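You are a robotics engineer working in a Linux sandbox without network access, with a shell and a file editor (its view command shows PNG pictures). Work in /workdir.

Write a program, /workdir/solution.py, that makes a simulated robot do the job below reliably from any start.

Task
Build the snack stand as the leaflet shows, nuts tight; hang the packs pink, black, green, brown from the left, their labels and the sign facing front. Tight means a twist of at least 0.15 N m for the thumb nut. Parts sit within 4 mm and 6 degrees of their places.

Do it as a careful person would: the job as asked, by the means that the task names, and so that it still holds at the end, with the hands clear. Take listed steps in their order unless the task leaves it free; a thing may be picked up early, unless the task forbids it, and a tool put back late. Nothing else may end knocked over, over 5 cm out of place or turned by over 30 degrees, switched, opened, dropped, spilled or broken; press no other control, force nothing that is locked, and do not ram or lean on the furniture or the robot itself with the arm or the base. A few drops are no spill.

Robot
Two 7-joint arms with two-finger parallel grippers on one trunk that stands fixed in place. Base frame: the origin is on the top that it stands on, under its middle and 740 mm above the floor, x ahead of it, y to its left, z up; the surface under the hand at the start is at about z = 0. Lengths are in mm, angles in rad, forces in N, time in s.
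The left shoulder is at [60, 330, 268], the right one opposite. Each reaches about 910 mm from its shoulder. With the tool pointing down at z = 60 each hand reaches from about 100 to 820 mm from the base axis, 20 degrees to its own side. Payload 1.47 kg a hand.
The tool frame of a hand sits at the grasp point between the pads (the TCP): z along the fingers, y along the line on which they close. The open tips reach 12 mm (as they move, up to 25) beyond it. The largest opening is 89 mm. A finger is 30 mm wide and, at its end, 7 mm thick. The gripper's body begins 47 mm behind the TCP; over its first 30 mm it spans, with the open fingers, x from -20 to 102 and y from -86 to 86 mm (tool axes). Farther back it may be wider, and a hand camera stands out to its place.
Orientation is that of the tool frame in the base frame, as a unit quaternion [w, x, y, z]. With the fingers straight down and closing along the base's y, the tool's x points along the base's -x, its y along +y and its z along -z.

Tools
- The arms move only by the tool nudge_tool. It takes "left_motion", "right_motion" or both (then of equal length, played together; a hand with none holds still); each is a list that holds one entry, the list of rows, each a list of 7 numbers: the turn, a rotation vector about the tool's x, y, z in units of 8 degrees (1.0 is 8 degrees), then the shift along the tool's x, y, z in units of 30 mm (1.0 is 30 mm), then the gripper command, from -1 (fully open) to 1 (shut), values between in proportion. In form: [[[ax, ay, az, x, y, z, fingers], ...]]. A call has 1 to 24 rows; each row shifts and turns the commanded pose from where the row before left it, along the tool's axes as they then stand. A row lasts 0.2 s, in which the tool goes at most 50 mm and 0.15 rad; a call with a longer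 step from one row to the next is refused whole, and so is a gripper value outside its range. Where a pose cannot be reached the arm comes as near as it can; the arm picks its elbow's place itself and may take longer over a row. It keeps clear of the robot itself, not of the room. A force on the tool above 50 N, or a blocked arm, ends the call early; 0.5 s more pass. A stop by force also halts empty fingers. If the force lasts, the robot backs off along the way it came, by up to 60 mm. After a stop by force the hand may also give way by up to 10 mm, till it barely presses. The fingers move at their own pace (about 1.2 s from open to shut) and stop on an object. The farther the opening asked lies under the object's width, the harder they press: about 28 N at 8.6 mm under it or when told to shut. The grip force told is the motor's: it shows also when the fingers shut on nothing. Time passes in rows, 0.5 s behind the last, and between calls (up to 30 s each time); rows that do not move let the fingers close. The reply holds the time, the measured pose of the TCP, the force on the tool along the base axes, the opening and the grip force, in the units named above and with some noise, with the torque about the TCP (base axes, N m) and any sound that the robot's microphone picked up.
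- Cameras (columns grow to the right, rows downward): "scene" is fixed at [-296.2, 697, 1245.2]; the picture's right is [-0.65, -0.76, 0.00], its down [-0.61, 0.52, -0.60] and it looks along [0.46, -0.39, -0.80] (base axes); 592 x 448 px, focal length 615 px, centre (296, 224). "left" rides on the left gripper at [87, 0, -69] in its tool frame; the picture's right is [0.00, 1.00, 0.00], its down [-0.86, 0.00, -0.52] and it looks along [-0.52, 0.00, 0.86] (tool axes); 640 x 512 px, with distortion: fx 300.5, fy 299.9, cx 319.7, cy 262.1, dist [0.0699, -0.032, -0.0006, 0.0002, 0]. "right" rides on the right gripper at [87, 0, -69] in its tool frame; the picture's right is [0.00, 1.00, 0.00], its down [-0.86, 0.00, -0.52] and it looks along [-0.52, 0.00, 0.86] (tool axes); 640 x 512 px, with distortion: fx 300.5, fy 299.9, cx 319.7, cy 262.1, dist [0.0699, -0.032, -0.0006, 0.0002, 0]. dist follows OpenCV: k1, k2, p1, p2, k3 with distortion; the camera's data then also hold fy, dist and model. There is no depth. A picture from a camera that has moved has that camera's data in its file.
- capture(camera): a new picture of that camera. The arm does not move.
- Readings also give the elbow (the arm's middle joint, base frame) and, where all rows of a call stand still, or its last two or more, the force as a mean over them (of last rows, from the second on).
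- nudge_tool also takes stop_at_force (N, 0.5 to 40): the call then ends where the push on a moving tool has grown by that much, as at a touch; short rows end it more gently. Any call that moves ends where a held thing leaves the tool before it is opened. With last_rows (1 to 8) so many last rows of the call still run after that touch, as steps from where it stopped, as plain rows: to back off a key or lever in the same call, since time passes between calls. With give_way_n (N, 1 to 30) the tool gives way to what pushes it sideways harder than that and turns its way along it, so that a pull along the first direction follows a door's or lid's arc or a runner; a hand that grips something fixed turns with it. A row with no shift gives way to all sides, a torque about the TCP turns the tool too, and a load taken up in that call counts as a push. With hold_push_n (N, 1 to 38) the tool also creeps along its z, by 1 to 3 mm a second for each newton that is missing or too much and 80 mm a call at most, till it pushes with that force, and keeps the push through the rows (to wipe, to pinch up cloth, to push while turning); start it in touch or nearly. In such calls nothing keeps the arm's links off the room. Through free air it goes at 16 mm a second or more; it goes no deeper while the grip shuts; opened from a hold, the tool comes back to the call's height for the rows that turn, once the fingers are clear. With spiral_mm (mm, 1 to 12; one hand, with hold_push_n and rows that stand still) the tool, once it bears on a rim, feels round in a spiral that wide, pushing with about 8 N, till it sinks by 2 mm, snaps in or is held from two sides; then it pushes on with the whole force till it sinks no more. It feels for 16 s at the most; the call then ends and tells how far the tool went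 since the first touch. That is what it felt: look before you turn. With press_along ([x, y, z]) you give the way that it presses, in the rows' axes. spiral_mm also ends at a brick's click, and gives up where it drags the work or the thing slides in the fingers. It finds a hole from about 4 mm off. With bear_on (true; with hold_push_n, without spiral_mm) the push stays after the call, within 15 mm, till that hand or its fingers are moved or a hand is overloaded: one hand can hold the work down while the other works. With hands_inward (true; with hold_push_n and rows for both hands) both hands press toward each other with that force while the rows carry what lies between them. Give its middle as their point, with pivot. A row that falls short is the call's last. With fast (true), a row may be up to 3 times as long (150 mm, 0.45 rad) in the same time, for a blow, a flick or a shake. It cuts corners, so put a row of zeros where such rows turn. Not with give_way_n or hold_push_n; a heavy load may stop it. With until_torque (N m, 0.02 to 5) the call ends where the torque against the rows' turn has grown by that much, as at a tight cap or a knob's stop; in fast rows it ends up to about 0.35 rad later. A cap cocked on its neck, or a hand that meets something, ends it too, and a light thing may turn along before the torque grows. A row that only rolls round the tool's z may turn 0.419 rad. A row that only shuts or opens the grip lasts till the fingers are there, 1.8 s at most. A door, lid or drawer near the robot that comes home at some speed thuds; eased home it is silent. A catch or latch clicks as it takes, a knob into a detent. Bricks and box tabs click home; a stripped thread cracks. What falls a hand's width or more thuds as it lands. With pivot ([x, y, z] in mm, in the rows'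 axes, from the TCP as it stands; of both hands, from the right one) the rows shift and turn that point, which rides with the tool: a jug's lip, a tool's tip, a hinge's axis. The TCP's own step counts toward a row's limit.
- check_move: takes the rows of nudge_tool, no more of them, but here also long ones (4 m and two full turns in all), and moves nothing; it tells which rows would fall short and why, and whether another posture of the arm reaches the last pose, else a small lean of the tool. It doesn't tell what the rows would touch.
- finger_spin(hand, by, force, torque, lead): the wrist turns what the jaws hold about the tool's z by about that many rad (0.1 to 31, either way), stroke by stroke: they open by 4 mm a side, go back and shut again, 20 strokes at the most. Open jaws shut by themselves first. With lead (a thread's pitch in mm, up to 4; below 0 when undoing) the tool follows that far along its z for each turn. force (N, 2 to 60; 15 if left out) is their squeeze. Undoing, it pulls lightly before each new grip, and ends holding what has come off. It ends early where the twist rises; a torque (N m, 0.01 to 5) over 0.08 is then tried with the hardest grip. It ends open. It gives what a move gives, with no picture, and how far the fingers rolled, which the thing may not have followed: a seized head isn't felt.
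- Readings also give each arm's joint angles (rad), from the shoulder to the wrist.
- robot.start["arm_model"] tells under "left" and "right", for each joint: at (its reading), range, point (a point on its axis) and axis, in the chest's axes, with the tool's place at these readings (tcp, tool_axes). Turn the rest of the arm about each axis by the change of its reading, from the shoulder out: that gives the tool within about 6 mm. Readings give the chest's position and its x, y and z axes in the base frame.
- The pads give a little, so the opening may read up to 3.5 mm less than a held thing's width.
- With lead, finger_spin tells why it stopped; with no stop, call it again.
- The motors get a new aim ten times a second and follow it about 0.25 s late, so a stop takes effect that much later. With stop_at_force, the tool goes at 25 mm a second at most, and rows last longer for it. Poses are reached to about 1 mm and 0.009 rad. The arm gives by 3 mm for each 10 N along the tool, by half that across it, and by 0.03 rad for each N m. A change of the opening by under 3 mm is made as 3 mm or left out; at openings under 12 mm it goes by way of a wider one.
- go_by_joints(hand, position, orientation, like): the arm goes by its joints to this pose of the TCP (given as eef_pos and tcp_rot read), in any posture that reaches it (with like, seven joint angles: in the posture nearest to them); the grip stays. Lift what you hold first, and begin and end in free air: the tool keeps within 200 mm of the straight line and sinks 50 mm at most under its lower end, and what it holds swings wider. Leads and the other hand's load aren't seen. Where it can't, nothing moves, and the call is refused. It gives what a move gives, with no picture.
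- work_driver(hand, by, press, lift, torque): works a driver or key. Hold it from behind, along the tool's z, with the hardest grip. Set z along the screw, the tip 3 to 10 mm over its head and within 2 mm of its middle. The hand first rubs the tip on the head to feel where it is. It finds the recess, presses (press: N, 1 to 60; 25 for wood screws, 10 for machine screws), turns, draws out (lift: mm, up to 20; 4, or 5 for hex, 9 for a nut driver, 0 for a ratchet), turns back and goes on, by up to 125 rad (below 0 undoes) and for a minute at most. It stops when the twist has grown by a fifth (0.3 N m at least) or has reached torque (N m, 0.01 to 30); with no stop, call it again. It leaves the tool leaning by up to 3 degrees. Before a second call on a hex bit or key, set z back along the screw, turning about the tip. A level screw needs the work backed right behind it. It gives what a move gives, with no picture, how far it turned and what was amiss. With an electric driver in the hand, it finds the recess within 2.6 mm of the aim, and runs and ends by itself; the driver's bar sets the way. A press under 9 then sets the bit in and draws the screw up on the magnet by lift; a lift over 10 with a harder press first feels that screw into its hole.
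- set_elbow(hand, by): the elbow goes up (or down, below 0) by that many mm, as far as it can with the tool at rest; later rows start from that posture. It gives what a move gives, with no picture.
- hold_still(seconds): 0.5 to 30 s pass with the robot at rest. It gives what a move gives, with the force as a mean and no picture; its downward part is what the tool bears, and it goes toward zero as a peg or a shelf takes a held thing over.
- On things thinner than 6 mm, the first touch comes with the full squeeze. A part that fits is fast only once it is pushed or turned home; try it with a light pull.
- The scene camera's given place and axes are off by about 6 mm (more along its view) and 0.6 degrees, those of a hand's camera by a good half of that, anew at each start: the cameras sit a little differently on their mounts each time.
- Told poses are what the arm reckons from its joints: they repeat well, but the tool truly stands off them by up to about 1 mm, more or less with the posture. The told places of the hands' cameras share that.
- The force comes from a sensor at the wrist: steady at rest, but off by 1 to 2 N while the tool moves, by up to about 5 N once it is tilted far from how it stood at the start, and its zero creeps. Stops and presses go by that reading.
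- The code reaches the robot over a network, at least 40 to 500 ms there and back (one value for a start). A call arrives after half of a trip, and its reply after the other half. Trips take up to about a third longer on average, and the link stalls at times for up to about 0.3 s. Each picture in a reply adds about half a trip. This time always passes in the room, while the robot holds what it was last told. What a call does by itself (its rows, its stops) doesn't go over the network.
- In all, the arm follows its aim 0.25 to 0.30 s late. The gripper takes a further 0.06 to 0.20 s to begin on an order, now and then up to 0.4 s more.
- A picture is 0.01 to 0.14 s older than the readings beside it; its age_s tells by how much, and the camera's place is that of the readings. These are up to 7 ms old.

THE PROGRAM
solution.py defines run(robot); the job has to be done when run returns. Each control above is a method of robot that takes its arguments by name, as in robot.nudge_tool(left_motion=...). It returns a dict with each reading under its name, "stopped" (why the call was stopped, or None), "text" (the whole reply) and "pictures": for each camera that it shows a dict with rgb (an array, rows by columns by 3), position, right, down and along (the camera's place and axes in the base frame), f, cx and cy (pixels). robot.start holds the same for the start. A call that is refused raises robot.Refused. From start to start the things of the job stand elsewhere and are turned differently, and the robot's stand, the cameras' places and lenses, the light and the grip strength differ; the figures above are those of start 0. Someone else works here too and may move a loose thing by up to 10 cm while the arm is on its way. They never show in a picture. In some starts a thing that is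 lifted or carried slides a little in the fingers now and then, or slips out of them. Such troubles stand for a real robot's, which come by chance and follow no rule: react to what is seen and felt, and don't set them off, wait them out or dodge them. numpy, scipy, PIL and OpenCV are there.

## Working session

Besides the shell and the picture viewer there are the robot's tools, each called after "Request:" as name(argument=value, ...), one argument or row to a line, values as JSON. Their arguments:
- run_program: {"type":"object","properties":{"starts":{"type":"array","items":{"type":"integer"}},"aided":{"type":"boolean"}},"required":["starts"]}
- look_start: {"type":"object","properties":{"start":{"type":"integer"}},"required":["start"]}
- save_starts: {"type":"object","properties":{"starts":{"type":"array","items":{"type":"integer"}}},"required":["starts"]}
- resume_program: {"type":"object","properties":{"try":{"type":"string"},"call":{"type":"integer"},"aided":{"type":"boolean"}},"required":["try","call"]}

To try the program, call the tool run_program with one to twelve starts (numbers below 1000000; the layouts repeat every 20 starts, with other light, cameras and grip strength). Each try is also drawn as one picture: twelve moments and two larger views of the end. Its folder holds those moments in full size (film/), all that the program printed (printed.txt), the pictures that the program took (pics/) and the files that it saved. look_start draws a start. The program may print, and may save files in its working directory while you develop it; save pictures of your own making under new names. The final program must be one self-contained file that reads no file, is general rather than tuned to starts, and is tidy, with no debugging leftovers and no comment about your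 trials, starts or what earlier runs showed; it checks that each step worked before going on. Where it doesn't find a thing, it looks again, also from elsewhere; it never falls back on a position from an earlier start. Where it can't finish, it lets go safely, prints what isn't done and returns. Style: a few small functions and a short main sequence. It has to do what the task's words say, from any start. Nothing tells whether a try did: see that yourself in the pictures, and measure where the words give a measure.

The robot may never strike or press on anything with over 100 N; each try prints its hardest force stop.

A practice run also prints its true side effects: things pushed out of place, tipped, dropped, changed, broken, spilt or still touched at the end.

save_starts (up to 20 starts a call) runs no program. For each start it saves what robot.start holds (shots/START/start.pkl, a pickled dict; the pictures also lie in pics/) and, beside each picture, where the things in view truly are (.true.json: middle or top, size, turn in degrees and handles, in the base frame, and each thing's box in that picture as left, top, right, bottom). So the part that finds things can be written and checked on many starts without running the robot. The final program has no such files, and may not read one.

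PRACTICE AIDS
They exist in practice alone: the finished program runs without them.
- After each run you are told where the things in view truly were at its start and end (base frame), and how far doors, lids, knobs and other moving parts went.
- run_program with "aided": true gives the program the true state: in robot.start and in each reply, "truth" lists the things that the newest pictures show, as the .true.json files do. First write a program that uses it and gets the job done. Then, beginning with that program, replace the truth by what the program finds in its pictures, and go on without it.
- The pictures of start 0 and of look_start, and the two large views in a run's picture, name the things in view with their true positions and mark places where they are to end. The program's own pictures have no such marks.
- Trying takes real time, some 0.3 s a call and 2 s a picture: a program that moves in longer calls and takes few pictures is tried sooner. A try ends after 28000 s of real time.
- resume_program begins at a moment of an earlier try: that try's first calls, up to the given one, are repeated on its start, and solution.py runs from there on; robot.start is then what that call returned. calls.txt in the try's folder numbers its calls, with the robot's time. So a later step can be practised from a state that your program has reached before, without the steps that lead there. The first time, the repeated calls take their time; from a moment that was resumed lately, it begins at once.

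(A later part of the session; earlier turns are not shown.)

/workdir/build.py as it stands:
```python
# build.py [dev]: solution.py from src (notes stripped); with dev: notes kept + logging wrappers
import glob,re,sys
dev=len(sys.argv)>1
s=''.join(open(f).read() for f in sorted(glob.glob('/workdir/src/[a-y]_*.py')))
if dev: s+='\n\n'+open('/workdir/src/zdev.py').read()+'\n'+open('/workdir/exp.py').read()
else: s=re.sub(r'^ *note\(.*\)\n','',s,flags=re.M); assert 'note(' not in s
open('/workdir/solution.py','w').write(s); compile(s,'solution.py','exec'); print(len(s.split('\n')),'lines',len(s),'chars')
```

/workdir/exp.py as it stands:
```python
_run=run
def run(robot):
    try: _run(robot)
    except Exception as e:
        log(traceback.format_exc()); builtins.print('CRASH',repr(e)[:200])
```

```bash
cd /workdir && cat src/h_hands.py src/j_small.py
```

```text
# ---------------------------------------------------------------- taking, carrying and letting go

IN_HAND = np.array([1.5, 0.4, 1.5, 1.0, 3, 1.0])
SPARE = 10.0


def grasp_at(point, width, yaw=0.0, pitch=0.0):
    """The tool pose that has the middle of its fingertips at the point, when the jaws are that far apart."""
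    return pointing(point, yaw, pitch) @ shift(z=-tip_reach(width))


def pinches(height, face, width, yaws, pitches, spared=()):
    """Ways to pinch a part about a height on its z, by a face (half width, half height): cost, width and the tool's pose."""
    patch = np.array(list(itertools.product(np.linspace(-face[0], face[0], 9), [0], np.linspace(-face[1], face[1], 9))))
    found = []
    for pitch, aside, depth in itertools.product(pitches, range(-12, 13, 3), np.arange(-4.5, 10, 1.5)):
        pad = pointing((0, 0, 0), 0, pitch) @ shift(aside, 0, depth)
        x, _, z = apply(inv(pad), patch).T
        share = np.mean((np.abs(x) < 14) & (z < 0))
        if share > 0.25 and all(abs(x) > 19 or z > 3 for x, _, z in (apply(inv(pad), (0, 0, up - height)) for up in spared)):
            tool = pad @ shift(z=-tip_reach(width))
            found += [(1 / share + abs(aside) / 10, width, flat(height * Z, yaw) @ tool) for yaw in yaws]
    return found


def leaning(tools):
    """For each tool pose, a cost for its lean; infinite where that is too much."""
    lean = np.degrees(np.arccos(np.clip(-tools[:, 2, 2], -1, 1)))
    return np.where((lean < 57) & (np.abs(tools[:, 2, 1]) < 0.55), lean / 12, np.inf)


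def crowding(arm, part, tools, widths):
    """For each tool pose at a part, a cost for its lean and the open hand's lack of room; infinite where it won't do."""
    others, costs = [thing for thing in arm.room if thing is not part and thing.name != "clutter"], leaning(tools)
    hands = {width: hand_balls(width + SPARE) for width in set(widths)}
    balls = np.array([placed(tool, hands[width]) for tool, width in zip(tools, widths)])
    costs[apart(balls, np.vstack([arm.chain.column, arm.other.chain.column])) < 4] = np.inf
    for height in (-0.5, 5, 12, 25, 45, 70):
        left = np.isfinite(costs)
        if left.any():
            gaps = clearance(others, balls[left] + (0, 0, height, 0)).min(1)
            costs[left] += np.where(gaps > 0.9, 0.1 * np.maximum(0, 5 - gaps) ** 2 * (height > 0), np.inf)
    return costs


def approach(pose):
    """The poses by which a hand comes to a grasp: high over it, just short of it, and there."""
    return shift(z=max(45, 98 - pose[2, 3])) @ pose, shift(z=25) @ pose, pose


def plan_grasp(arm, part, goals, skew=0.0, rise=0.0, lead=np.eye(4)):
    """A good grasp with which the arm can bring the part to one of the goals: the grasp, its width and that goal.

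    With skew the hand comes turned by so many degrees, and the jaws set the part square.
    The part has to rise by so much as it is taken, and the lead, a pose in the goal's frame, has to be in reach too."""
    def reaches(tool, rise=0.0):
        key, (high, *rest) = tuple(np.round(tool[:3] / (0.1, 0.1, 0.1, 60)).flat), approach(tool)
        if key not in hopeless and not len(arm.choices(high, rest + [shift(z=rise) @ tool], 0.06)):
            hopeless.add(key)
        return key not in hopeless

    costs, widths, grasps = map(np.array, zip(*part.grasps))
    tools, hopeless = part.rest @ grasps @ turn(Z, skew), set()
    costs += sum(6 * (norm(((tools - missed) / (1, 1, 1, 30)).reshape(-1, 16)) < 1) for missed in part.misses)
    order = np.argsort(costs + leaning(tools))[:np.isfinite(leaning(tools)).sum()]
    for batch in (order[first:first + 300] for first in range(0, len(order), 300)):
        totals = costs[batch] + crowding(arm, part, tools[batch], widths[batch])
        for k in filter(lambda k: reaches(tools[k], rise), batch[np.argsort(totals)[:np.isfinite(totals).sum()]]):
            ends = crowding(arm, part, np.array(goals) @ grasps[k], [widths[k]] * len(goals))
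            for j in np.argsort(ends, kind="stable")[:np.isfinite(ends).sum()]:
                if reaches(goals[j] @ grasps[k]) and reaches(goals[j] @ lead @ grasps[k]):
                    return grasps[k], widths[k], goals[j]
    return None


def take(part, grasps, width, opening, slack, later=()):
    """Grips the part with each of these hands at its grasp (in the part's frame), after a last look from above."""
    part.rest, seen = part.pose, {}
    for arm, grasp in grasps.items():
        arm.grip(opening)
        high, *rest = approach(part.rest @ grasp)
        if not arm.travel(high, rest + [part.rest @ change @ grasp for change in later]):
            part.misses.append(rest[-1])
            raise Failed(f"the {arm.side} hand can't reach the {part.name}")
    for arm, grasp in grasps.items():
        part.check([arm.capture()], slack, frame(part.rest[:3, :3].T, part.core))
        seen[arm] = approach(part.rest @ grasp)
    if not any(move({arm: poses[k] for arm, poses in seen.items()}, step, stop_at_force=6) for k, step in ((1, 5), (2, 3))):
        play({arm: [(arm.aim, 0)] for arm in grasps})
        if all(-2 < arm.width - width < 2 for arm in grasps):
            part.origin = part.origin if part.grips else part.rest
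            for arm, grasp in grasps.items():
                part.grips[arm], arm.narrowest = inv(grasp), width - 2
            return
        play({arm: [(arm.aim, opening)] for arm in grasps})
    part.misses += [poses[2] for poses in seen.values()]
    move({arm: poses[0] for arm, poses in seen.items()}, 12)
    raise Failed(f"the {part.name} was missed")


def carry(part, goal, step=20.0, **options):
    """Moves the hands that hold the part so that it goes straight to the goal."""
    start = part.pose
    count = max(stages(arm.aim, goal @ inv(start) @ arm.aim, step, step / 5) for arm in part.grips)
    return play({arm: [(pose @ inv(start) @ arm.aim, arm.asked) for pose in between(start, goal, count)]
                 for arm in part.grips}, **options)


def bring(part, goals, *then):
    """Takes a part in one hand through free air to the first of the goals that works; the moves after it are in its frame."""
    (arm, grip), = part.grips.items()
    if not any(arm.travel(goal @ inv(grip), [goal @ change @ inv(grip) for change in then], upright=True) for goal in goals):
        raise Failed(f"there is no free way for the {part.name}")


def actual(part, arm=None):
    """Where a held part is, by the measured place of (one of) its hands."""
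    arm = arm or next(iter(part.grips))
    return arm.here @ part.grips[arm]


def regard(arm, part, pictures=None):
    """Measures how the part sits in the hand, also where it has slid. Gives the pictures."""
    pictures, about, held = pictures or [arm.capture()], inv(part.grips[arm]), actual(part, arm)
    pose, score = fit(part, held, pictures, IN_HAND, about, (5, 3, 2, 2))
    note(part.name, "in hand", pose, score, untwist(inv(held @ about) @ pose @ about))
    if score < 0.7:
        slid = [held @ about @ twist((x, 0, z, 0, angle, 0)) @ inv(about)
                for x in (-5, 0, 5) for z in (-4, 0, 4, 8, 12) for angle in (-12, 0, 12)]
        near, fair = fit(part, held, pictures, 2 * IN_HAND, about)
        far, best = best_fit(part, slid, pictures, 2 * IN_HAND, about)
        note(part.name, "slid?", far, fair, best, untwist(inv(held @ about) @ far @ about))
        if max(fair, best) > score + 0.15:
            pose = far if best > fair + 0.08 else near
    part.grips[arm] = inv(arm.here) @ pose
    return pictures


def lower(part, goal, force):
    """Lowers a held part to the goal, or till it bears with that force. Tells how far over the goal it then is."""
    end = shift(z=-0.55 * force) @ goal
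    carry(part, end, np.clip(norm((end - part.pose)[:3, 3]) / 23, 1, 5), stop_at_force=force)
    return actual(part)[2, 3] - goal[2, 3]


def feel_height(part, rest):
    """Lowers a part onto something where it would have that pose at rest. The touch tells how deep it sits in the hand."""
    (arm, _), = part.grips.items()
    error = lower(part, shift(z=-4) @ rest, 3) - 4
    note("felt", error)
    part.grips[arm] = inv(arm.here) @ shift(z=-error) @ actual(part)


def enter(part, goals, depth):
    """Tries one goal after the other, each that deep in an opening, till the part goes in. Gives the one that worked."""
    for goal in goals:
        carry(part, shift(z=max(depth + 2, (part.pose - goal)[2, 3])) @ goal)
        left = lower(part, goal, 3.5)
        note("enter", left)
        if left < depth / 2:
            return goal
        carry(part, shift(z=3) @ part.pose)
    raise Failed(f"the {part.name} doesn't go in")


def press_home(part, seat, force):
    left = lower(part, seat, force)
    note("home", left)
    if abs(left) > 2.8:
        raise Failed(f"the {part.name} doesn't go home")


def dither(goal, x, y, count=13):
    """Poses to try in turn: the goal, then others by steps of x and y along its axes."""
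    steps = itertools.product(range(-4, 5) if x else [0], range(-4, 5) if y else [0])
    return [goal @ shift(i * x, j * y) for i, j in sorted(steps, key=norm)[:count]]


def let_go(part, opening, away=60.0):
    """Opens the hands that hold the part and raises them."""
    hands, part.rest, part.grips = list(part.grips), actual(part), {}
    for arm in hands:
        arm.narrowest = -np.inf
    play({arm: [(arm.aim, opening)] for arm in hands})
    move({arm: shift(z=away) @ arm.aim for arm in hands}, 12)


def verify(part, seat, arms, slack, limits=(3, 3, 3, 6, 6, 6)):
    """Checks that pictures show the part at its seat, if need be from other sides, and counts it as fitted."""
    part.fitted = False
    for attempt in range(3):
        part.rest, yaws = seat, np.array(AROUND) + 30 * attempt
        pictures = look(arms[0], part.middle, 280, 45, yaws) if attempt else [arm.capture() for arm in arms]
        with contextlib.suppress(Failed):
            part.check(pictures, slack)
            if (np.abs(untwist(inv(seat) @ part.rest)) < limits).all():
                part.fitted = True
                return
    raise Failed(f"the {part.name} doesn't sit as it should")


# ---------------------------------------------------------------- nuts and hooks

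TIGHT = 0.2  # N m: the twist that is asked for, with a margin for the sensor


def settle(job, part):
    """Sets a small part down on what lies right under it: pictures tell its height less well than its place."""
    gaps = []
    for ground in (job.walls, job.board, job.base):
        points, (low, high) = apply(inv(ground.rest) @ part.rest, part.balls()[:, None, :3]), ground.bounds.swapaxes(0, 1)
        gaps += list((points - high)[((points > low) & (points < high))[..., :2].all(-1), 2])
    part.rest = shift(z=-min((gap for gap in gaps if abs(gap) < 3.8), default=0)) @ part.rest


def sightings(job, model, pictures, near, reach):
    """The scores and poses at which the pictures show a small part like the model, within that reach of a place."""
    seeds, found = [], []
    for spot in model.spots(pictures) + model.spots(pictures, 0.3):
        if norm(spot[:2, 3] - near[:2]) < reach and all(norm(spot[:3, 3] - seed) > 7 for seed in seeds):
            seeds.append(spot[:3, 3])
            levels = [0] + [top - 2 for ground, top in ((job.base, 22), (job.board, 30))
                            if ground.distance(seeds[-1] + top * Z) < 8]
            guesses = [shift(z=level) @ spot @ way for level in levels for way in model.ways]
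            pose, score = best_fit(model, guesses, pictures, model.slack)
            depth, across, _ = apply(inv(job.leaflet.rest) @ pose, model.core)
            if score > 0.2 and -8 < apply(pose, model.core)[2] < 70 and (depth < -12 or abs(across) > 215):
                found.append((score, pose))
    return found


def round_up(job, pictures, near=np.zeros(3), reach=np.inf):
    """Gives the loose nuts and hooks, the likeliest first, the places at which the pictures show them within that reach."""
    def rank(entry):
        middle = apply(entry[1], kind[0].core)
        letdowns = sum(norm(middle - place) < 15 for place in job.letdowns)
        return job.board.distance(middle, 999.0) / 2000 + letdowns / 4 - entry[0]

    for kind in (job.nuts, job.hooks):
        loose = [part for part in kind if not part.fitted]
        found = sightings(job, kind[0], pictures, near, reach + 15) if loose else []
        found += [(min(part.score, 0.5), part.rest) for part in loose
                  if part.rest is not None and norm(part.middle - near) > reach]
        found.sort(key=lambda entry: -entry[0])
        middles = [apply(pose, kind[0].core) for _, pose in found]
        found = [(score, pose) for k, (score, pose) in enumerate(found)
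                 if all(norm(middles[k] - other) > (13 if score >= 0.5 else 22) for other in middles[:k])]
        for part, (part.score, part.rest) in zip(loose, sorted(found, key=rank) + 4 * [(0.0, None)]):
            if part.rest is not None:
                settle(job, part)
                note("round up", part.name, part.middle.round(), part.rest, part.score)


def inspect(job, kind):
    """Looks at the likeliest loose part of a kind from close by, or for it anew. Gives those that it could measure."""
    first = next(part for part in kind if not part.fitted)
    for attempt in range(6):
        if first.rest is not None:
            near = first.middle
            round_up(job, look(job.left, near, yaws=np.array(AROUND) + 25 * attempt, count=3), near, 60)
            if measured := [part for part in kind if not part.fitted and part.score > 0.55]:
                return measured
            job.letdowns.append(near)
        if first.rest is None or attempt % 2:
            round_up(job, overview(job.left, 40 * attempt) + (overview(job.right, 40 * attempt) if attempt else []))
    raise Failed(f"a {first.name} is not to be found")


def offer(part, goal):
    """Carries a part to just beside its goal, where the camera sees both. Gives the picture."""
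    (arm, grip), = part.grips.items()
    poses = approach(goal @ inv(grip))
    if not any(arm.travel(frame(at=-aside * unit(poses[0][:3, 0] * (1, 1, 0))) @ poses[0], poses) for aside in (25, 12, 0)):
        raise Failed(f"there is no free way for the {part.name}")
    return regard(arm, part)


def choose(job, measured, seats, lies):
    """One of the measured parts and a plan for it: to a seat, else onto the posts' block, to be taken anew from there."""
    small = job.nuts + job.hooks + [job.walls]
    for skew, aim, part in itertools.product((0, 7, -7, 14, -14), ("seat", "upright", "lying"), measured):
        stops = [job.board.rest @ shift(z=30) @ lie for lie in lies]
        stops = [stop for stop in stops if clearance(small, placed(stop, part.balls()), [part]).min() > 3]
        goals = {"seat": seats if skew == 0 else [], "upright": [stop for stop in stops if stop[2, 2] > 0.9],
                 "lying": [stop for stop in stops if stop[1, 2] > 0.8 and (part.middle[2] < 33 or part.rest[1, 2] < 0.7)]}[aim]
        if goals and (plan := plan_grasp(job.left, part, goals, skew)):
            note("plan", aim, skew, plan[1], part.rest @ plan[0], plan[2] @ plan[0])
            return part, aim == "seat", skew, plan
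    job.letdowns += [part.middle for part in measured]
    raise Failed(f"there is no room to grasp a {measured[0].name}")


def fetch(job, part, kind, seats, lies):
    """Takes a loose part of a kind so that it can go to one of the seats, and notes that seat as its goal."""
    arm = job.left
    park(job.right)
    for _ in range(4):
        measured = inspect(job, kind)
        arm.grip(part.grasps[0][1] + SPARE)
        chosen, direct, skew, (grasp, width, part.goal) = choose(job, measured, seats, lies)
        part.rest, chosen.rest = chosen.rest, part.rest
        take(part, {arm: grasp @ turn(Z, skew)}, width, width + SPARE, (2, 2, 0.1, 1, 1, 3))
        part.grips[arm] = inv(grasp)
        carry(part, shift(z=24) @ part.pose, 4)
        arm.move(shift(z=max(30, 115 - arm.aim[2, 3])) @ arm.aim)
        if direct:
            return
        offer(part, part.goal)
        carry(part, shift(z=15) @ part.goal)
        lower(part, part.goal, 2.5)
        let_go(part, width + SPARE)
    raise Failed(f"the {part.name} can't be turned as needed")


def set_nut(job, nut, hole):
    """Sets a nut on the stud in a hole of the rail, down to where the thread begins."""
    if not nut.grips:
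        fetch(job, nut, job.nuts, [job.rail.rest @ hole @ flat(14 * Z, yaw) for yaw in range(0, 360, 20)], [np.eye(4)])
    pictures = offer(nut, nut.goal)
    job.rail.check(pictures, STANDING)
    post, _ = fit(Thing("post", [("any", [STUD])]), job.rail.rest @ hole @ shift(z=-172), pictures,
                  (0.5, 0.5, 0.1, 0.01, 0.01, 0.01), reaches=(4, 2.5, 2), spacing=1.5)
    seat = enter(nut, dither(flat(apply(post, (0, 0, 186)), yaw_of(nut.goal)), 0.9, 0.9), 7)
    let_go(nut, 36)
    verify(nut, seat, [job.left], (1, 1, 3, 2, 2, 0.1))


def run_down(arm):
    """Turns the nut in the hand down in short strokes, for the rail leaves little room, and gives the twist reached.

    Each stroke presses down, so that the loose post doesn't turn along."""
    def tool(angle, press=0.0):
        return shift(z=-press) @ start @ turn(Z, angle)

    def reach_back(angle):
        arm.grip(33)
        arm.move(tool(angle))

    start, most = arm.aim, 0.0
    stroke = [(tool(-23), 0), (tool(-23, 4), 0), (tool(0, 4), 0), (tool(23, 4), 0),
              (tool(23), 0), (tool(23), 33), (tool(0), 33), (tool(-23), 33)]
    reach_back(-23)
    for _ in range(25):
        if play({arm: 3 * stroke}, until_torque=0.12):
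            reach_back(-23)
            zero = arm.torque[2]
            play({arm: stroke[:2]})
            for angle in range(-19, 23, 4):
                arm.move(tool(angle, 4))
                if (most := max(most, arm.torque[2] - zero)) > 1.4 * TIGHT:
                    break
            arm.move(shift(z=4) @ arm.aim)
            if most > TIGHT:
                break
            reach_back(-23)
    reach_back(0)
    return most


def tighten(job, nut, hole):
    plate = job.rail.rest @ hole @ shift(z=8)
    arm = job.left if plate[1, 3] > job.rail.rest[1, 3] else job.right
    park(arm.other)
    grasp = grasp_at(np.r_[nut.rest[:2, 3], plate[2, 3] + 5], 26, yaw_of(plate) - 90 * np.sign(hole[1, 3]))
    take(nut, {arm: inv(nut.rest) @ grasp}, 25.6, 36, (2, 2, 0.3, 0.1, 0.1, 0.1), [turn(Z, 23), turn(Z, -23)])
    nut.grips = {}
    most = run_down(arm)
    note("twist", most)
    arm.narrowest = -np.inf
    arm.move(shift(z=60) @ arm.aim, 12)
    verify(nut, flat(np.r_[nut.rest[:2, 3], plate[2, 3]]), [arm], (1.5, 1.5, 3, 1, 1, 0.1))
    if most <= TIGHT:
        raise Failed("a nut doesn't get tight")


def set_hook(job, hook, notch):
    """Sets a hook astride the rail beside its notch, then into the notch."""
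    if not hook.grips:
        fetch(job, hook, job.hooks, [job.rail.rest @ notch], HOOK_LIES)
    job.rail.check(offer(hook, job.rail.rest @ notch), STANDING)
    beside = shift(0, -5 * np.sign(notch[1, 3]), 6)
    astride = enter(hook, dither(job.rail.rest @ notch @ beside @ shift(z=4), 1, 0, 7), 15) @ shift(z=-4)
    feel_height(hook, astride)
    carry(hook, shift(z=3) @ hook.pose)
    enter(hook, [goal for y in (0, 0.5) for goal in dither(astride @ inv(beside) @ shift(y=y), 0, 1, 7)], 6)
    let_go(hook, 24)
    verify(hook, job.rail.rest @ notch, [job.left], (1.5, 2, 2, 3, 3, 3), (3, 3, 3, 6, 8, 8))


# ---------------------------------------------------------------- packs

HOVERING = np.array([-84, 0, 59])
THREADING = ((-62, 0, 14), (-50, 0, 14), (-39, 0, 8), (-25.5, 0, 8))
HANGING = np.array([-25.5, 0, 2.7])


def watch(job, pack, hook):
    """Measures a pack in the right hand and its hook with the left hand's camera, from behind the stand if it gets there."""
    yaws = np.array((-150, -135, 180, -120) if job.right.aim[1, 3] < pack.pose[1, 3] else (165, 180, -165, -150, -135))
    behind = yaws if job.rail.rest[0, 0] > 0 else 180 - yaws
    job.left.grip(14)
    pictures = regard(job.right, pack, look(job.left, pack.pose[:3, 3], 290, 55, np.r_[behind, 180 - behind], 1))
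    with contextlib.suppress(Failed):  # from the front, the pack hides the hook
        hook.check(pictures, (2, 1, 0.5, 1, 2, 3))


def set_pack(job, pack, hook, notch):
    """The right hand threads a pack on a hook, unless it hangs there already."""
    def at(point):
        return frame(job.rail.rest[:3, :3], apply(hook.rest, point))

    arm, hook.rest = job.right, job.rail.rest @ notch
    if not pack.grips and norm((pack.rest - at(HANGING))[:3, 3]) > 25:
        park(job.left)
        if not (plan := plan_grasp(arm, pack, [at(HANGING)], rise=165, lead=frame(at=HOVERING - HANGING - 45 * Z))):
            raise Failed(f"there is no room to grasp the {pack.name}")
        take(pack, {arm: plan[0]}, 3.0, 20, (3, 1, 0.3, 0.3, 1, 3), [shift(z=165)])
        carry(pack, shift(z=165) @ pack.pose, 10)
    if pack.grips:
        park(job.left)
        bring(pack, [at(HOVERING)], *(frame(at=point - HOVERING) for point in (THREADING[0], HANGING)))
        carry(pack, at(THREADING[0]), 5, stop_at_force=3)
        watch(job, pack, hook)
        carry(pack, at(THREADING[0]))
        if any(carry(pack, at(point), 2, stop_at_force=3) for point in THREADING[1:]) \
                or lower(pack, at(HANGING - 8 * Z), 3) < 2:
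            for point in (*THREADING[::-1], HOVERING):
                carry(pack, at(point))
            raise Failed(f"the {pack.name} missed its hook")
        let_go(pack, 14)
    verify(pack, at(HANGING), [job.left], (6, 2, 2, 4, 4, 6), (15, 6, 5, 12, 12, 25))
```

```bash
cd /workdir && cp -r src tmp/src_w11a && python build.py dev
```

```text
1750 lines 89337 chars
```

Request:
run_program(
  starts=[200,201,204,205,207,209,210,212,213,214,217,219],
)

```text
start 200: the program ran to its end; ended at 1376 s after 567 calls; force stops 0; side effects: none; picture: runs/036_start200/film.png
truly, at the start (base frame, mm): stand base middle [226.0, -6.0, 18.0], turned -98.0 degrees; post middle [417.0, 370.0, 101.0], turned -93.0 degrees; post middle [414.0, 306.0, 101.0], turned -93.0 degrees; notched rail middle [393.0, -31.0, 29.0], turned -95.0 degrees; stand sign middle [450.0, -36.0, 50.0], turned -95.0 degrees; hook middle [255.0, 378.0, 27.0], turned -93.0 degrees; pink wafer hang pack middle [325.0, -324.0, 77.0], turned -85.0 degrees; hook middle [340.0, 254.0, 30.0], turned -175.0 degrees; spiral biscuit hang pack middle [201.0, -335.0, 77.0], turned -85.0 degrees; hook middle [324.0, 371.0, 20.0], turned -159.0 degrees; green wafer hang pack middle [387.0, -319.0, 77.0], turned -85.0 degrees; hook middle [379.0, 285.0, 20.0], turned 2.0 degrees; chocolate wafer hang pack middle [264.0, -329.0, 77.0], turned -85.0 degrees; thumb nut middle [157.0, 397.0, 6.0], turned 179.0 degrees; thumb nut middle [230.0, 251.0, 6.0], turned -19.0 degrees; rail rest middle [414.0, -33.0, 13.0], turned -95.0 degrees
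truly, at the end (base frame, mm): stand base middle [226.0, -6.0, 18.0], turned -98.0 degrees; post middle [275.0, 178.0, 103.0], turned 170.0 degrees; post middle [219.0, -197.0, 103.0], turned -180.0 degrees; notched rail middle [252.0, -11.0, 193.0], turned -99.0 degrees; stand sign middle [268.0, -14.0, 231.0], turned -99.0 degrees; hook middle [243.0, 121.0, 195.0], turned -99.0 degrees; pink wafer hang pack middle [241.0, 122.0, 123.0], turned -98.0 degrees; hook middle [204.0, -134.0, 195.0], turned -99.0 degrees; spiral biscuit hang pack middle [229.0, 37.0, 123.0], turned -99.0 degrees; hook middle [230.0, 36.0, 195.0], turned -99.0 degrees; green wafer hang pack middle [215.0, -48.0, 123.0], turned -99.0 degrees; hook middle [217.0, -48.0, 195.0], turned -99.0 degrees; chocolate wafer hang pack middle [203.0, -134.0, 123.0], turned -99.0 degrees; thumb nut middle [218.0, -197.0, 192.0], turned -37.0 degrees; thumb nut middle [274.0, 178.0, 192.0], turned 103.0 degrees

start 201: the program ran to its end; ended at 1409 s after 552 calls; force stops 0; side effects: none; picture: runs/036_start201/film.png
truly, at the start (base frame, mm): stand base middle [234.0, -68.0, 18.0], turned -88.0 degrees; post middle [418.0, 322.0, 101.0], turned -86.0 degrees; post middle [422.0, 258.0, 101.0], turned -86.0 degrees; notched rail middle [356.0, -54.0, 29.0], turned 92.0 degrees; stand sign middle [431.0, -30.0, 50.0], turned -86.0 degrees; hook middle [256.0, 312.0, 27.0], turned -86.0 degrees; pink wafer hang pack middle [306.0, -396.0, 77.0], turned -100.0 degrees; hook middle [260.0, 248.0, 27.0], turned -86.0 degrees; spiral biscuit hang pack middle [184.0, -375.0, 77.0], turned -100.0 degrees; hook middle [366.0, 369.0, 30.0], turned 12.0 degrees; green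 wafer hang pack middle [367.0, -406.0, 77.0], turned -100.0 degrees; hook middle [394.0, 174.0, 16.0], turned 9.0 degrees; chocolate wafer hang pack middle [245.0, -386.0, 77.0], turned -100.0 degrees; thumb nut middle [191.0, 308.0, 10.0], turned -86.0 degrees; thumb nut middle [195.0, 244.0, 10.0], turned -86.0 degrees; rail rest middle [395.0, -32.0, 13.0], turned -86.0 degrees
truly, at the end (base frame, mm): stand base middle [234.0, -68.0, 18.0], turned -88.0 degrees; post middle [250.0, 122.0, 103.0], turned -170.0 degrees; post middle [260.0, -257.0, 103.0], turned -173.0 degrees; notched rail middle [262.0, -68.0, 193.0], turned -88.0 degrees; stand sign middle [278.0, -68.0, 231.0], turned -88.0 degrees; hook middle [230.0, 61.0, 195.0], turned -88.0 degrees; pink wafer hang pack middle [227.0, 60.0, 123.0], turned -88.0 degrees; hook middle [232.0, -27.0, 195.0], turned -88.0 degrees; spiral biscuit hang pack middle [229.0, -27.0, 123.0], turned -88.0 degrees; hook middle [235.0, -111.0, 195.0], turned -88.0 degrees; green wafer hang pack middle [231.0, -111.0, 123.0], turned -88.0 degrees; hook middle [237.0, -197.0, 195.0], turned -88.0 degrees; chocolate wafer hang pack middle [235.0, -197.0, 123.0], turned -89.0 degrees; thumb nut middle [260.0, -257.0, 192.0], turned -101.0 degrees; thumb nut middle [250.0, 122.0, 192.0], turned -73.0 degrees

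start 204: the program ran to its end; ended at 1326 s after 577 calls; force stops 0; side effects: none; picture: runs/036_start204/film.png
truly, at the start (base frame, mm): stand base middle [281.0, -69.0, 18.0], turned -97.0 degrees; post middle [475.0, 305.0, 101.0], turned -93.0 degrees; post middle [471.0, 242.0, 101.0], turned -93.0 degrees; notched rail middle [427.0, -83.0, 29.0], turned -90.0 degrees; stand sign middle [485.0, -83.0, 50.0], turned -90.0 degrees; hook middle [394.0, 334.0, 24.0], turned -38.0 degrees; pink wafer hang pack middle [376.0, -386.0, 77.0], turned -89.0 degrees; hook middle [355.0, 175.0, 9.0], turned 11.0 degrees; spiral biscuit hang pack middle [252.0, -387.0, 77.0], turned -89.0 degrees; hook middle [257.0, 275.0, 20.0], turned -93.0 degrees; green wafer hang pack middle [438.0, -386.0, 77.0], turned -89.0 degrees; hook middle [384.0, 247.0, 26.0], turned -93.0 degrees; chocolate wafer hang pack middle [314.0, -387.0, 77.0], turned -89.0 degrees; thumb nut middle [239.0, 318.0, 10.0], turned 54.0 degrees; thumb nut middle [248.0, 222.0, 10.0], turned 161.0 degrees; rail rest middle [449.0, -83.0, 13.0], turned -90.0 degrees
truly, at the end (base frame, mm): stand base middle [282.0, -69.0, 18.0], turned -97.0 degrees; post middle [325.0, 117.0, 103.0], turned 152.0 degrees; post middle [281.0, -260.0, 103.0], turned 170.0 degrees; notched rail middle [309.0, -72.0, 193.0], turned -97.0 degrees; stand sign middle [325.0, -75.0, 231.0], turned -97.0 degrees; hook middle [265.0, -198.0, 195.0], turned -97.0 degrees; pink wafer hang pack middle [292.0, 59.0, 123.0], turned -96.0 degrees; hook middle [275.0, -112.0, 195.0], turned -97.0 degrees; spiral biscuit hang pack middle [282.0, -25.0, 123.0], turned -96.0 degrees; hook middle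 [296.0, 59.0, 195.0], turned -97.0 degrees; green wafer hang pack middle [272.0, -111.0, 123.0], turned -96.0 degrees; hook middle [286.0, -26.0, 195.0], turned -97.0 degrees; chocolate wafer hang pack middle [262.0, -197.0, 123.0], turned -97.0 degrees; thumb nut middle [325.0, 117.0, 192.0], turned -105.0 degrees; thumb nut middle [281.0, -260.0, 192.0], turned 121.0 degrees

start 205: the program ran to its end; ended at 1606 s after 786 calls; force stops 0; side effects: none; picture: runs/036_start205/film.png
truly, at the start (base frame, mm): stand base middle [228.0, 23.0, 18.0], turned -88.0 degrees; post middle [412.0, 357.0, 101.0], turned -90.0 degrees; post middle [412.0, 293.0, 101.0], turned -90.0 degrees; notched rail middle [362.0, -35.0, 29.0], turned -85.0 degrees; stand sign middle [419.0, -30.0, 50.0], turned -85.0 degrees; hook middle [256.0, 380.0, 9.0], turned 112.0 degrees; pink wafer hang pack middle [335.0, -338.0, 77.0], turned -85.0 degrees; hook middle [250.0, 293.0, 27.0], turned -90.0 degrees; spiral biscuit hang pack middle [211.0, -348.0, 77.0], turned -85.0 degrees; hook middle [325.0, 408.0, 30.0], turned -39.0 degrees; green wafer hang pack middle [397.0, -332.0, 77.0], turned -85.0 degrees; hook middle [325.0, 293.0, 26.0], turned -90.0 degrees; chocolate wafer hang pack middle [274.0, -343.0, 77.0], turned -85.0 degrees; thumb nut middle [185.0, 357.0, 10.0], turned -90.0 degrees; thumb nut middle [185.0, 293.0, 10.0], turned -90.0 degrees; rail rest middle [383.0, -33.0, 13.0], turned -85.0 degrees
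truly, at the end (base frame, mm): stand base middle [228.0, 23.0, 18.0], turned -88.0 degrees; post middle [245.0, 213.0, 103.0], turned 153.0 degrees; post middle [255.0, -166.0, 103.0], turned -176.0 degrees; notched rail middle [256.0, 23.0, 193.0], turned -89.0 degrees; stand sign middle [419.0, -50.0, 50.0], turned -85.0 degrees; hook middle [230.0, -107.0, 195.0], turned -89.0 degrees; pink wafer hang pack middle [222.0, 152.0, 123.0], turned -88.0 degrees; hook middle [226.0, 66.0, 195.0], turned -89.0 degrees; spiral biscuit hang pack middle [223.0, 66.0, 123.0], turned -87.0 degrees; hook middle [228.0, -21.0, 195.0], turned -89.0 degrees; green wafer hang pack middle [225.0, -21.0, 123.0], turned -88.0 degrees; hook middle [224.0, 152.0, 195.0], turned -89.0 degrees; chocolate wafer hang pack middle [229.0, -107.0, 123.0], turned -89.0 degrees; thumb nut middle [245.0, 213.0, 192.0], turned 52.0 degrees; thumb nut middle [255.0, -166.0, 192.0], turned 49.0 degrees
sign: the sign doesn't go in
sign: the sign doesn't go in
sign: the sign doesn't go in
sign: the sign doesn't go in
sign: the sign doesn't go in
sign: the sign doesn't go in
Stopped: the sign could not be fitted. Not done: set_sign (sign)

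start 207: the program ran to its end; ended at 1131 s after 492 calls; force stops 0; side effects: none; picture: runs/036_start207/film.png
truly, at the start (base frame, mm): stand base middle [242.0, -12.0, 18.0], turned -94.0 degrees; post middle [413.0, 357.0, 101.0], turned -90.0 degrees; post middle [413.0, 293.0, 101.0], turned -90.0 degrees; notched rail middle [374.0, -22.0, 29.0], turned -89.0 degrees; stand sign middle [432.0, -21.0, 50.0], turned -89.0 degrees; hook middle [250.0, 357.0, 27.0], turned -90.0 degrees; pink wafer hang pack middle [334.0, -351.0, 77.0], turned -95.0 degrees; hook middle [312.0, 263.0, 20.0], turned -65.0 degrees; spiral biscuit hang pack middle [210.0, -341.0, 77.0], turned -95.0 degrees; hook middle [325.0, 357.0, 26.0], turned -90.0 degrees; green wafer hang pack middle [395.0, -356.0, 77.0], turned -95.0 degrees; hook middle [432.0, 245.0, 16.0], turned -58.0 degrees; chocolate wafer hang pack middle [272.0, -346.0, 77.0], turned -95.0 degrees; thumb nut middle [182.0, 389.0, 10.0], turned -13.0 degrees; thumb nut middle [179.0, 249.0, 8.0], turned 59.0 degrees; pouch tray middle [303.0, -349.0, 9.0], turned -95.0 degrees
truly, at the end (base frame, mm): stand base middle [242.0, -12.0, 18.0], turned -94.0 degrees; post middle [276.0, 177.0, 103.0], turned 179.0 degrees; post middle [252.0, -202.0, 103.0], turned -172.0 degrees; notched rail middle [270.0, -14.0, 193.0], turned -94.0 degrees; stand sign middle [287.0, -14.0, 231.0], turned -94.0 degrees; hook middle [245.0, 30.0, 195.0], turned -94.0 degrees; pink wafer hang pack middle [247.0, 117.0, 123.0], turned -93.0 degrees; hook middle [239.0, -55.0, 195.0], turned -94.0 degrees; spiral biscuit hang pack middle [243.0, 31.0, 123.0], turned -94.0 degrees; hook middle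 [250.0, 117.0, 195.0], turned -94.0 degrees; green wafer hang pack middle [236.0, -55.0, 123.0], turned -93.0 degrees; hook middle [233.0, -141.0, 195.0], turned -94.0 degrees; chocolate wafer hang pack middle [232.0, -141.0, 123.0], turned -94.0 degrees; thumb nut middle [252.0, -202.0, 192.0], turned 56.0 degrees; thumb nut middle [276.0, 177.0, 192.0], turned -147.0 degrees

start 209: the program ran to its end; ended at 1598 s after 624 calls; force stops 0; side effects: none; picture: runs/036_start209/film.png
truly, at the start (base frame, mm): stand base middle [244.0, -26.0, 18.0], turned -91.0 degrees; post middle [442.0, 338.0, 101.0], turned -96.0 degrees; post middle [435.0, 274.0, 101.0], turned -96.0 degrees; notched rail middle [372.0, -6.0, 29.0], turned -88.0 degrees; stand sign middle [429.0, -4.0, 50.0], turned -88.0 degrees; hook middle [281.0, 358.0, 20.0], turned 28.0 degrees; pink wafer hang pack middle [330.0, -363.0, 77.0], turned -99.0 degrees; hook middle [273.0, 291.0, 27.0], turned -96.0 degrees; spiral biscuit hang pack middle [207.0, -344.0, 77.0], turned -99.0 degrees; hook middle [401.0, 317.0, 13.0], turned -109.0 degrees; green wafer hang pack middle [391.0, -373.0, 77.0], turned -99.0 degrees; hook middle [348.0, 283.0, 26.0], turned -98.0 degrees; chocolate wafer hang pack middle [269.0, -353.0, 77.0], turned -99.0 degrees; thumb nut middle [190.0, 392.0, 8.0], turned 120.0 degrees; thumb nut middle [226.0, 254.0, 8.0], turned 44.0 degrees; rail rest middle [393.0, -5.0, 13.0], turned -88.0 degrees
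truly, at the end (base frame, mm): stand base middle [244.0, -24.0, 18.0], turned -91.0 degrees; post middle [269.0, 166.0, 103.0], turned 174.0 degrees; post middle [264.0, -213.0, 103.0], turned -174.0 degrees; notched rail middle [272.0, -24.0, 193.0], turned -91.0 degrees; stand sign middle [289.0, -24.0, 231.0], turned -91.0 degrees; hook middle [241.0, -153.0, 195.0], turned -91.0 degrees; pink wafer hang pack middle [243.0, 106.0, 123.0], turned -90.0 degrees; hook middle [243.0, -67.0, 195.0], turned -91.0 degrees; spiral biscuit hang pack middle [241.0, 19.0, 123.0], turned -91.0 degrees; hook middle [244.0, 19.0, 195.0], turned -91.0 degrees; green wafer hang pack middle [240.0, -66.0, 123.0], turned -90.0 degrees; hook middle [246.0, 105.0, 195.0], turned -91.0 degrees; chocolate wafer hang pack middle [240.0, -153.0, 123.0], turned -91.0 degrees; thumb nut middle [268.0, 165.0, 192.0], turned 117.0 degrees; thumb nut middle [264.0, -213.0, 192.0], turned -6.0 degrees
post: it slipped from the left hand
hook: the hook doesn't go in

start 210: the program ran to its end; ended at 1193 s after 499 calls; force stops 0; side effects: none; picture: runs/036_start210/film.png
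truly, at the start (base frame, mm): stand base middle [223.0, 11.0, 18.0], turned -94.0 degrees; post middle [413.0, 355.0, 101.0], turned -89.0 degrees; post middle [414.0, 291.0, 101.0], turned -89.0 degrees; notched rail middle [366.0, 0.0, 29.0], turned -90.0 degrees; stand sign middle [423.0, 0.0, 50.0], turned -90.0 degrees; hook middle [250.0, 351.0, 27.0], turned -89.0 degrees; pink wafer hang pack middle [307.0, -367.0, 77.0], turned -101.0 degrees; hook middle [251.0, 287.0, 27.0], turned -89.0 degrees; spiral biscuit hang pack middle [185.0, -343.0, 77.0], turned -101.0 degrees; hook middle [325.0, 353.0, 26.0], turned -89.0 degrees; green wafer hang pack middle [368.0, -379.0, 77.0], turned -101.0 degrees; hook middle [326.0, 289.0, 26.0], turned -89.0 degrees; chocolate wafer hang pack middle [247.0, -355.0, 77.0], turned -101.0 degrees; thumb nut middle [170.0, 328.0, 10.0], turned -162.0 degrees; thumb nut middle [187.0, 285.0, 10.0], turned -89.0 degrees; rail rest middle [388.0, 0.0, 13.0], turned -90.0 degrees
truly, at the end (base frame, mm): stand base middle [223.0, 11.0, 18.0], turned -94.0 degrees; post middle [259.0, 198.0, 103.0], turned -162.0 degrees; post middle [231.0, -181.0, 103.0], turned 167.0 degrees; notched rail middle [250.0, 8.0, 193.0], turned -94.0 degrees; stand sign middle [267.0, 5.0, 231.0], turned -94.0 degrees; hook middle [213.0, -119.0, 195.0], turned -94.0 degrees; pink wafer hang pack middle [228.0, 139.0, 123.0], turned -93.0 degrees; hook middle [219.0, -34.0, 195.0], turned -94.0 degrees; spiral biscuit hang pack middle [221.0, 52.0, 123.0], turned -95.0 degrees; hook middle [225.0, 52.0, 195.0], turned -94.0 degrees; green wafer hang pack middle [217.0, -33.0, 123.0], turned -94.0 degrees; hook middle [231.0, 139.0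, 195.0], turned -94.0 degrees; chocolate wafer hang pack middle [211.0, -119.0, 123.0], turned -94.0 degrees; thumb nut middle [258.0, 198.0, 192.0], turned 74.0 degrees; thumb nut middle [231.0, -181.0, 192.0], turned 43.0 degrees

start 212: the program ran to its end; ended at 1224 s after 513 calls; force stops 0; side effects: none; picture: runs/036_start212/film.png
truly, at the start (base frame, mm): stand base middle [305.0, -8.0, 18.0], turned -90.0 degrees; post middle [479.0, 346.0, 101.0], turned -92.0 degrees; post middle [476.0, 282.0, 101.0], turned -92.0 degrees; notched rail middle [433.0, -6.0, 29.0], turned -92.0 degrees; stand sign middle [491.0, -8.0, 50.0], turned -92.0 degrees; hook middle [316.0, 352.0, 27.0], turned -92.0 degrees; pink wafer hang pack middle [351.0, -328.0, 77.0], turned -95.0 degrees; hook middle [314.0, 288.0, 27.0], turned -92.0 degrees; spiral biscuit hang pack middle [227.0, -317.0, 77.0], turned -95.0 degrees; hook middle [391.0, 349.0, 26.0], turned -92.0 degrees; green wafer hang pack middle [413.0, -334.0, 77.0], turned -95.0 degrees; hook middle [389.0, 285.0, 26.0], turned -92.0 degrees; chocolate wafer hang pack middle [290.0, -322.0, 77.0], turned -95.0 degrees; thumb nut middle [251.0, 354.0, 10.0], turned -92.0 degrees; thumb nut middle [249.0, 290.0, 10.0], turned -92.0 degrees; pouch tray middle [320.0, -325.0, 9.0], turned -95.0 degrees
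truly, at the end (base frame, mm): stand base middle [305.0, -8.0, 18.0], turned -90.0 degrees; post middle [327.0, 182.0, 103.0], turned -174.0 degrees; post middle [328.0, -197.0, 103.0], turned 175.0 degrees; notched rail middle [333.0, -8.0, 193.0], turned -90.0 degrees; stand sign middle [350.0, -9.0, 231.0], turned -90.0 degrees; hook middle [305.0, 121.0, 195.0], turned -90.0 degrees; pink wafer hang pack middle [302.0, 121.0, 123.0], turned -90.0 degrees; hook middle [305.0, -138.0, 195.0], turned -90.0 degrees; spiral biscuit hang pack middle [300.0, 35.0, 123.0], turned -92.0 degrees; hook middle [305.0, -51.0, 195.0], turned -90.0 degrees; green wafer hang pack middle [302.0, -50.0, 123.0], turned -89.0 degrees; hook middle [305.0, 35.0, 195.0], turned -90.0 degrees; chocolate wafer hang pack middle [304.0, -137.0, 123.0], turned -90.0 degrees; thumb nut middle [328.0, -197.0, 192.0], turned 85.0 degrees; thumb nut middle [327.0, 182.0, 192.0], turned 73.0 degrees

start 213: the program ran to its end; ended at 1185 s after 543 calls; force stops 0; side effects: none; picture: runs/036_start213/film.png
truly, at the start (base frame, mm): stand base middle [239.0, 5.0, 18.0], turned -93.0 degrees; post middle [412.0, 357.0, 101.0], turned -90.0 degrees; post middle [412.0, 293.0, 101.0], turned -90.0 degrees; notched rail middle [388.0, -13.0, 29.0], turned -90.0 degrees; stand sign middle [445.0, -13.0, 50.0], turned -90.0 degrees; hook middle [250.0, 357.0, 27.0], turned -90.0 degrees; pink wafer hang pack middle [337.0, -339.0, 77.0], turned -91.0 degrees; hook middle [346.0, 240.0, 9.0], turned -17.0 degrees; spiral biscuit hang pack middle [213.0, -336.0, 77.0], turned -91.0 degrees; hook middle [346.0, 390.0, 20.0], turned -120.0 degrees; green wafer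 hang pack middle [399.0, -340.0, 77.0], turned -91.0 degrees; hook middle [325.0, 293.0, 26.0], turned -90.0 degrees; chocolate wafer hang pack middle [276.0, -338.0, 77.0], turned -91.0 degrees; thumb nut middle [159.0, 365.0, 9.0], turned -31.0 degrees; rail rest middle [409.0, -13.0, 13.0], turned -90.0 degrees; pouch tray middle [306.0, -338.0, 9.0], turned -91.0 degrees
truly, at the end (base frame, mm): stand base middle [240.0, 5.0, 18.0], turned -93.0 degrees; post middle [273.0, 193.0, 103.0], turned 178.0 degrees; post middle [250.0, -186.0, 103.0], turned -176.0 degrees; notched rail middle [268.0, 3.0, 193.0], turned -93.0 degrees; stand sign middle [284.0, 1.0, 231.0], turned -93.0 degrees; hook middle [231.0, -124.0, 195.0], turned -93.0 degrees; pink wafer hang pack middle [245.0, 133.0, 123.0], turned -93.0 degrees; hook middle [242.0, 48.0, 195.0], turned -93.0 degrees; spiral biscuit hang pack middle [240.0, 48.0, 123.0], turned -93.0 degrees; hook middle [236.0, -38.0, 195.0], turned -93.0 degrees; green wafer hang pack middle [233.0, -38.0, 123.0], turned -93.0 degrees; hook middle [247.0, 133.0, 195.0], turned -93.0 degrees; chocolate wafer hang pack middle [230.0, -124.0, 123.0], turned -94.0 degrees; thumb nut middle [250.0, -186.0, 192.0], turned -72.0 degrees; thumb nut middle [272.0, 193.0, 192.0], turned 15.0 degrees

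start 214: the program ran to its end; ended at 1777 s after 686 calls; force stops 0; side effects: none; picture: runs/036_start214/film.png
truly, at the start (base frame, mm): stand base middle [249.0, -86.0, 18.0], turned 93.0 degrees; post middle [413.0, 307.0, 101.0], turned -90.0 degrees; post middle [413.0, 243.0, 101.0], turned -90.0 degrees; notched rail middle [374.0, -31.0, 29.0], turned -92.0 degrees; stand sign middle [431.0, -33.0, 50.0], turned -92.0 degrees; hook middle [241.0, 336.0, 20.0], turned 128.0 degrees; pink wafer hang pack middle [308.0, -419.0, 77.0], turned -104.0 degrees; hook middle [269.0, 201.0, 16.0], turned -91.0 degrees; spiral biscuit hang pack middle [188.0, -388.0, 77.0], turned -104.0 degrees; hook middle [312.0, 367.0, 9.0], turned -165.0 degrees; green wafer hang pack middle [368.0, -435.0, 77.0], turned -104.0 degrees; hook middle [325.0, 243.0, 26.0], turned -90.0 degrees; chocolate wafer hang pack middle [249.0, -404.0, 77.0], turned -104.0 degrees; thumb nut middle [185.0, 307.0, 10.0], turned -90.0 degrees; thumb nut middle [185.0, 243.0, 10.0], turned -90.0 degrees; pouch tray middle [278.0, -411.0, 9.0], turned -104.0 degrees
truly, at the end (base frame, mm): stand base middle [249.0, -86.0, 18.0], turned 93.0 degrees; post middle [238.0, -277.0, 103.0], turned 146.0 degrees; post middle [216.0, 102.0, 103.0], turned -172.0 degrees; notched rail middle [221.0, -88.0, 193.0], turned 93.0 degrees; stand sign middle [209.0, -90.0, 231.0], turned 93.0 degrees; hook middle [247.0, -44.0, 195.0], turned 93.0 degrees; pink wafer hang pack middle [260.0, -215.0, 123.0], turned 93.0 degrees; hook middle [257.0, -215.0, 195.0], turned 93.0 degrees; spiral biscuit hang pack middle [255.0, -129.0, 123.0], turned 93.0 degrees; hook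 middle [243.0, 42.0, 195.0], turned 93.0 degrees; green wafer hang pack middle [250.0, -44.0, 123.0], turned 92.0 degrees; hook middle [252.0, -129.0, 195.0], turned 93.0 degrees; chocolate wafer hang pack middle [244.0, 43.0, 123.0], turned 93.0 degrees; thumb nut middle [239.0, -277.0, 192.0], turned -95.0 degrees; thumb nut middle [216.0, 102.0, 192.0], turned -116.0 degrees
thumb nut: the thumb nut was missed
green pack: it slipped from the right hand

start 217: the program ran to its end; ended at 1324 s after 539 calls; force stops 0; side effects: none; picture: runs/036_start217/film.png
truly, at the start (base frame, mm): stand base middle [274.0, -76.0, 18.0], turned -94.0 degrees; post middle [465.0, 300.0, 101.0], turned -91.0 degrees; post middle [464.0, 236.0, 101.0], turned -91.0 degrees; notched rail middle [401.0, -92.0, 29.0], turned 86.0 degrees; stand sign middle [488.0, -58.0, 50.0], turned -91.0 degrees; hook middle [407.0, 215.0, 23.0], turned 178.0 degrees; pink wafer hang pack middle [364.0, -394.0, 77.0], turned -97.0 degrees; hook middle [301.0, 239.0, 27.0], turned -91.0 degrees; spiral biscuit hang pack middle [241.0, -380.0, 77.0], turned -97.0 degrees; hook middle [377.0, 302.0, 26.0], turned -91.0 degrees; green wafer hang pack middle [425.0, -402.0, 77.0], turned -97.0 degrees; hook middle [484.0, 341.0, 16.0], turned 86.0 degrees; chocolate wafer hang pack middle [303.0, -387.0, 77.0], turned -97.0 degrees; thumb nut middle [209.0, 293.0, 8.0], turned 19.0 degrees; thumb nut middle [237.0, 240.0, 10.0], turned -91.0 degrees; rail rest middle [452.0, -57.0, 13.0], turned -91.0 degrees
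truly, at the end (base frame, mm): stand base middle [274.0, -76.0, 18.0], turned -94.0 degrees; post middle [307.0, 112.0, 103.0], turned -179.0 degrees; post middle [284.0, -266.0, 103.0], turned 174.0 degrees; notched rail middle [301.0, -78.0, 193.0], turned -94.0 degrees; stand sign middle [318.0, -79.0, 231.0], turned -94.0 degrees; hook middle [264.0, -205.0, 195.0], turned -94.0 degrees; pink wafer hang pack middle [278.0, 53.0, 123.0], turned -93.0 degrees; hook middle [281.0, 53.0, 195.0], turned -94.0 degrees; spiral biscuit hang pack middle [272.0, -33.0, 123.0], turned -93.0 degrees; hook middle [270.0, -118.0, 195.0], turned -94.0 degrees; green wafer hang pack middle [266.0, -118.0, 123.0], turned -93.0 degrees; hook middle [276.0, -33.0, 195.0], turned -94.0 degrees; chocolate wafer hang pack middle [262.0, -204.0, 123.0], turned -93.0 degrees; thumb nut middle [307.0, 112.0, 192.0], turned -119.0 degrees; thumb nut middle [284.0, -266.0, 192.0], turned -44.0 degrees

start 219: the program ran to its end; ended at 1347 s after 557 calls; force stops 0; side effects: none; picture: runs/036_start219/film.png
truly, at the start (base frame, mm): stand base middle [271.0, 58.0, 18.0], turned -91.0 degrees; post middle [465.0, 389.0, 101.0], turned -90.0 degrees; post middle [466.0, 325.0, 101.0], turned -90.0 degrees; notched rail middle [432.0, 44.0, 29.0], turned -90.0 degrees; stand sign middle [489.0, 44.0, 50.0], turned -90.0 degrees; hook middle [291.0, 391.0, 20.0], turned -49.0 degrees; pink wafer hang pack middle [359.0, -289.0, 77.0], turned -83.0 degrees; hook middle [303.0, 324.0, 27.0], turned -90.0 degrees; spiral biscuit hang pack middle [235.0, -305.0, 77.0], turned -83.0 degrees; hook middle [411.0, 415.0, 20.0], turned -115.0 degrees; green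 wafer hang pack middle [420.0, -281.0, 77.0], turned -83.0 degrees; hook middle [378.0, 324.0, 26.0], turned -90.0 degrees; chocolate wafer hang pack middle [298.0, -297.0, 77.0], turned -83.0 degrees; thumb nut middle [223.0, 419.0, 10.0], turned 134.0 degrees; thumb nut middle [238.0, 324.0, 10.0], turned -90.0 degrees; pouch tray middle [328.0, -293.0, 9.0], turned -83.0 degrees
truly, at the end (base frame, mm): stand base middle [271.0, 58.0, 18.0], turned -91.0 degrees; post middle [297.0, 247.0, 103.0], turned -177.0 degrees; post middle [289.0, -132.0, 103.0], turned 165.0 degrees; notched rail middle [299.0, 57.0, 193.0], turned -91.0 degrees; stand sign middle [316.0, 56.0, 231.0], turned -91.0 degrees; hook middle [268.0, -73.0, 195.0], turned -91.0 degrees; pink wafer hang pack middle [271.0, 186.0, 123.0], turned -90.0 degrees; hook middle [274.0, 186.0, 195.0], turned -91.0 degrees; spiral biscuit hang pack middle [270.0, 101.0, 123.0], turned -91.0 degrees; hook middle [270.0, 14.0, 195.0], turned -91.0 degrees; green wafer hang pack middle [267.0, 15.0, 123.0], turned -91.0 degrees; hook middle [272.0, 101.0, 195.0], turned -91.0 degrees; chocolate wafer hang pack middle [267.0, -72.0, 123.0], turned -91.0 degrees; thumb nut middle [288.0, -132.0, 192.0], turned -179.0 degrees; thumb nut middle [297.0, 247.0, 192.0], turned 95.0 degrees
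```

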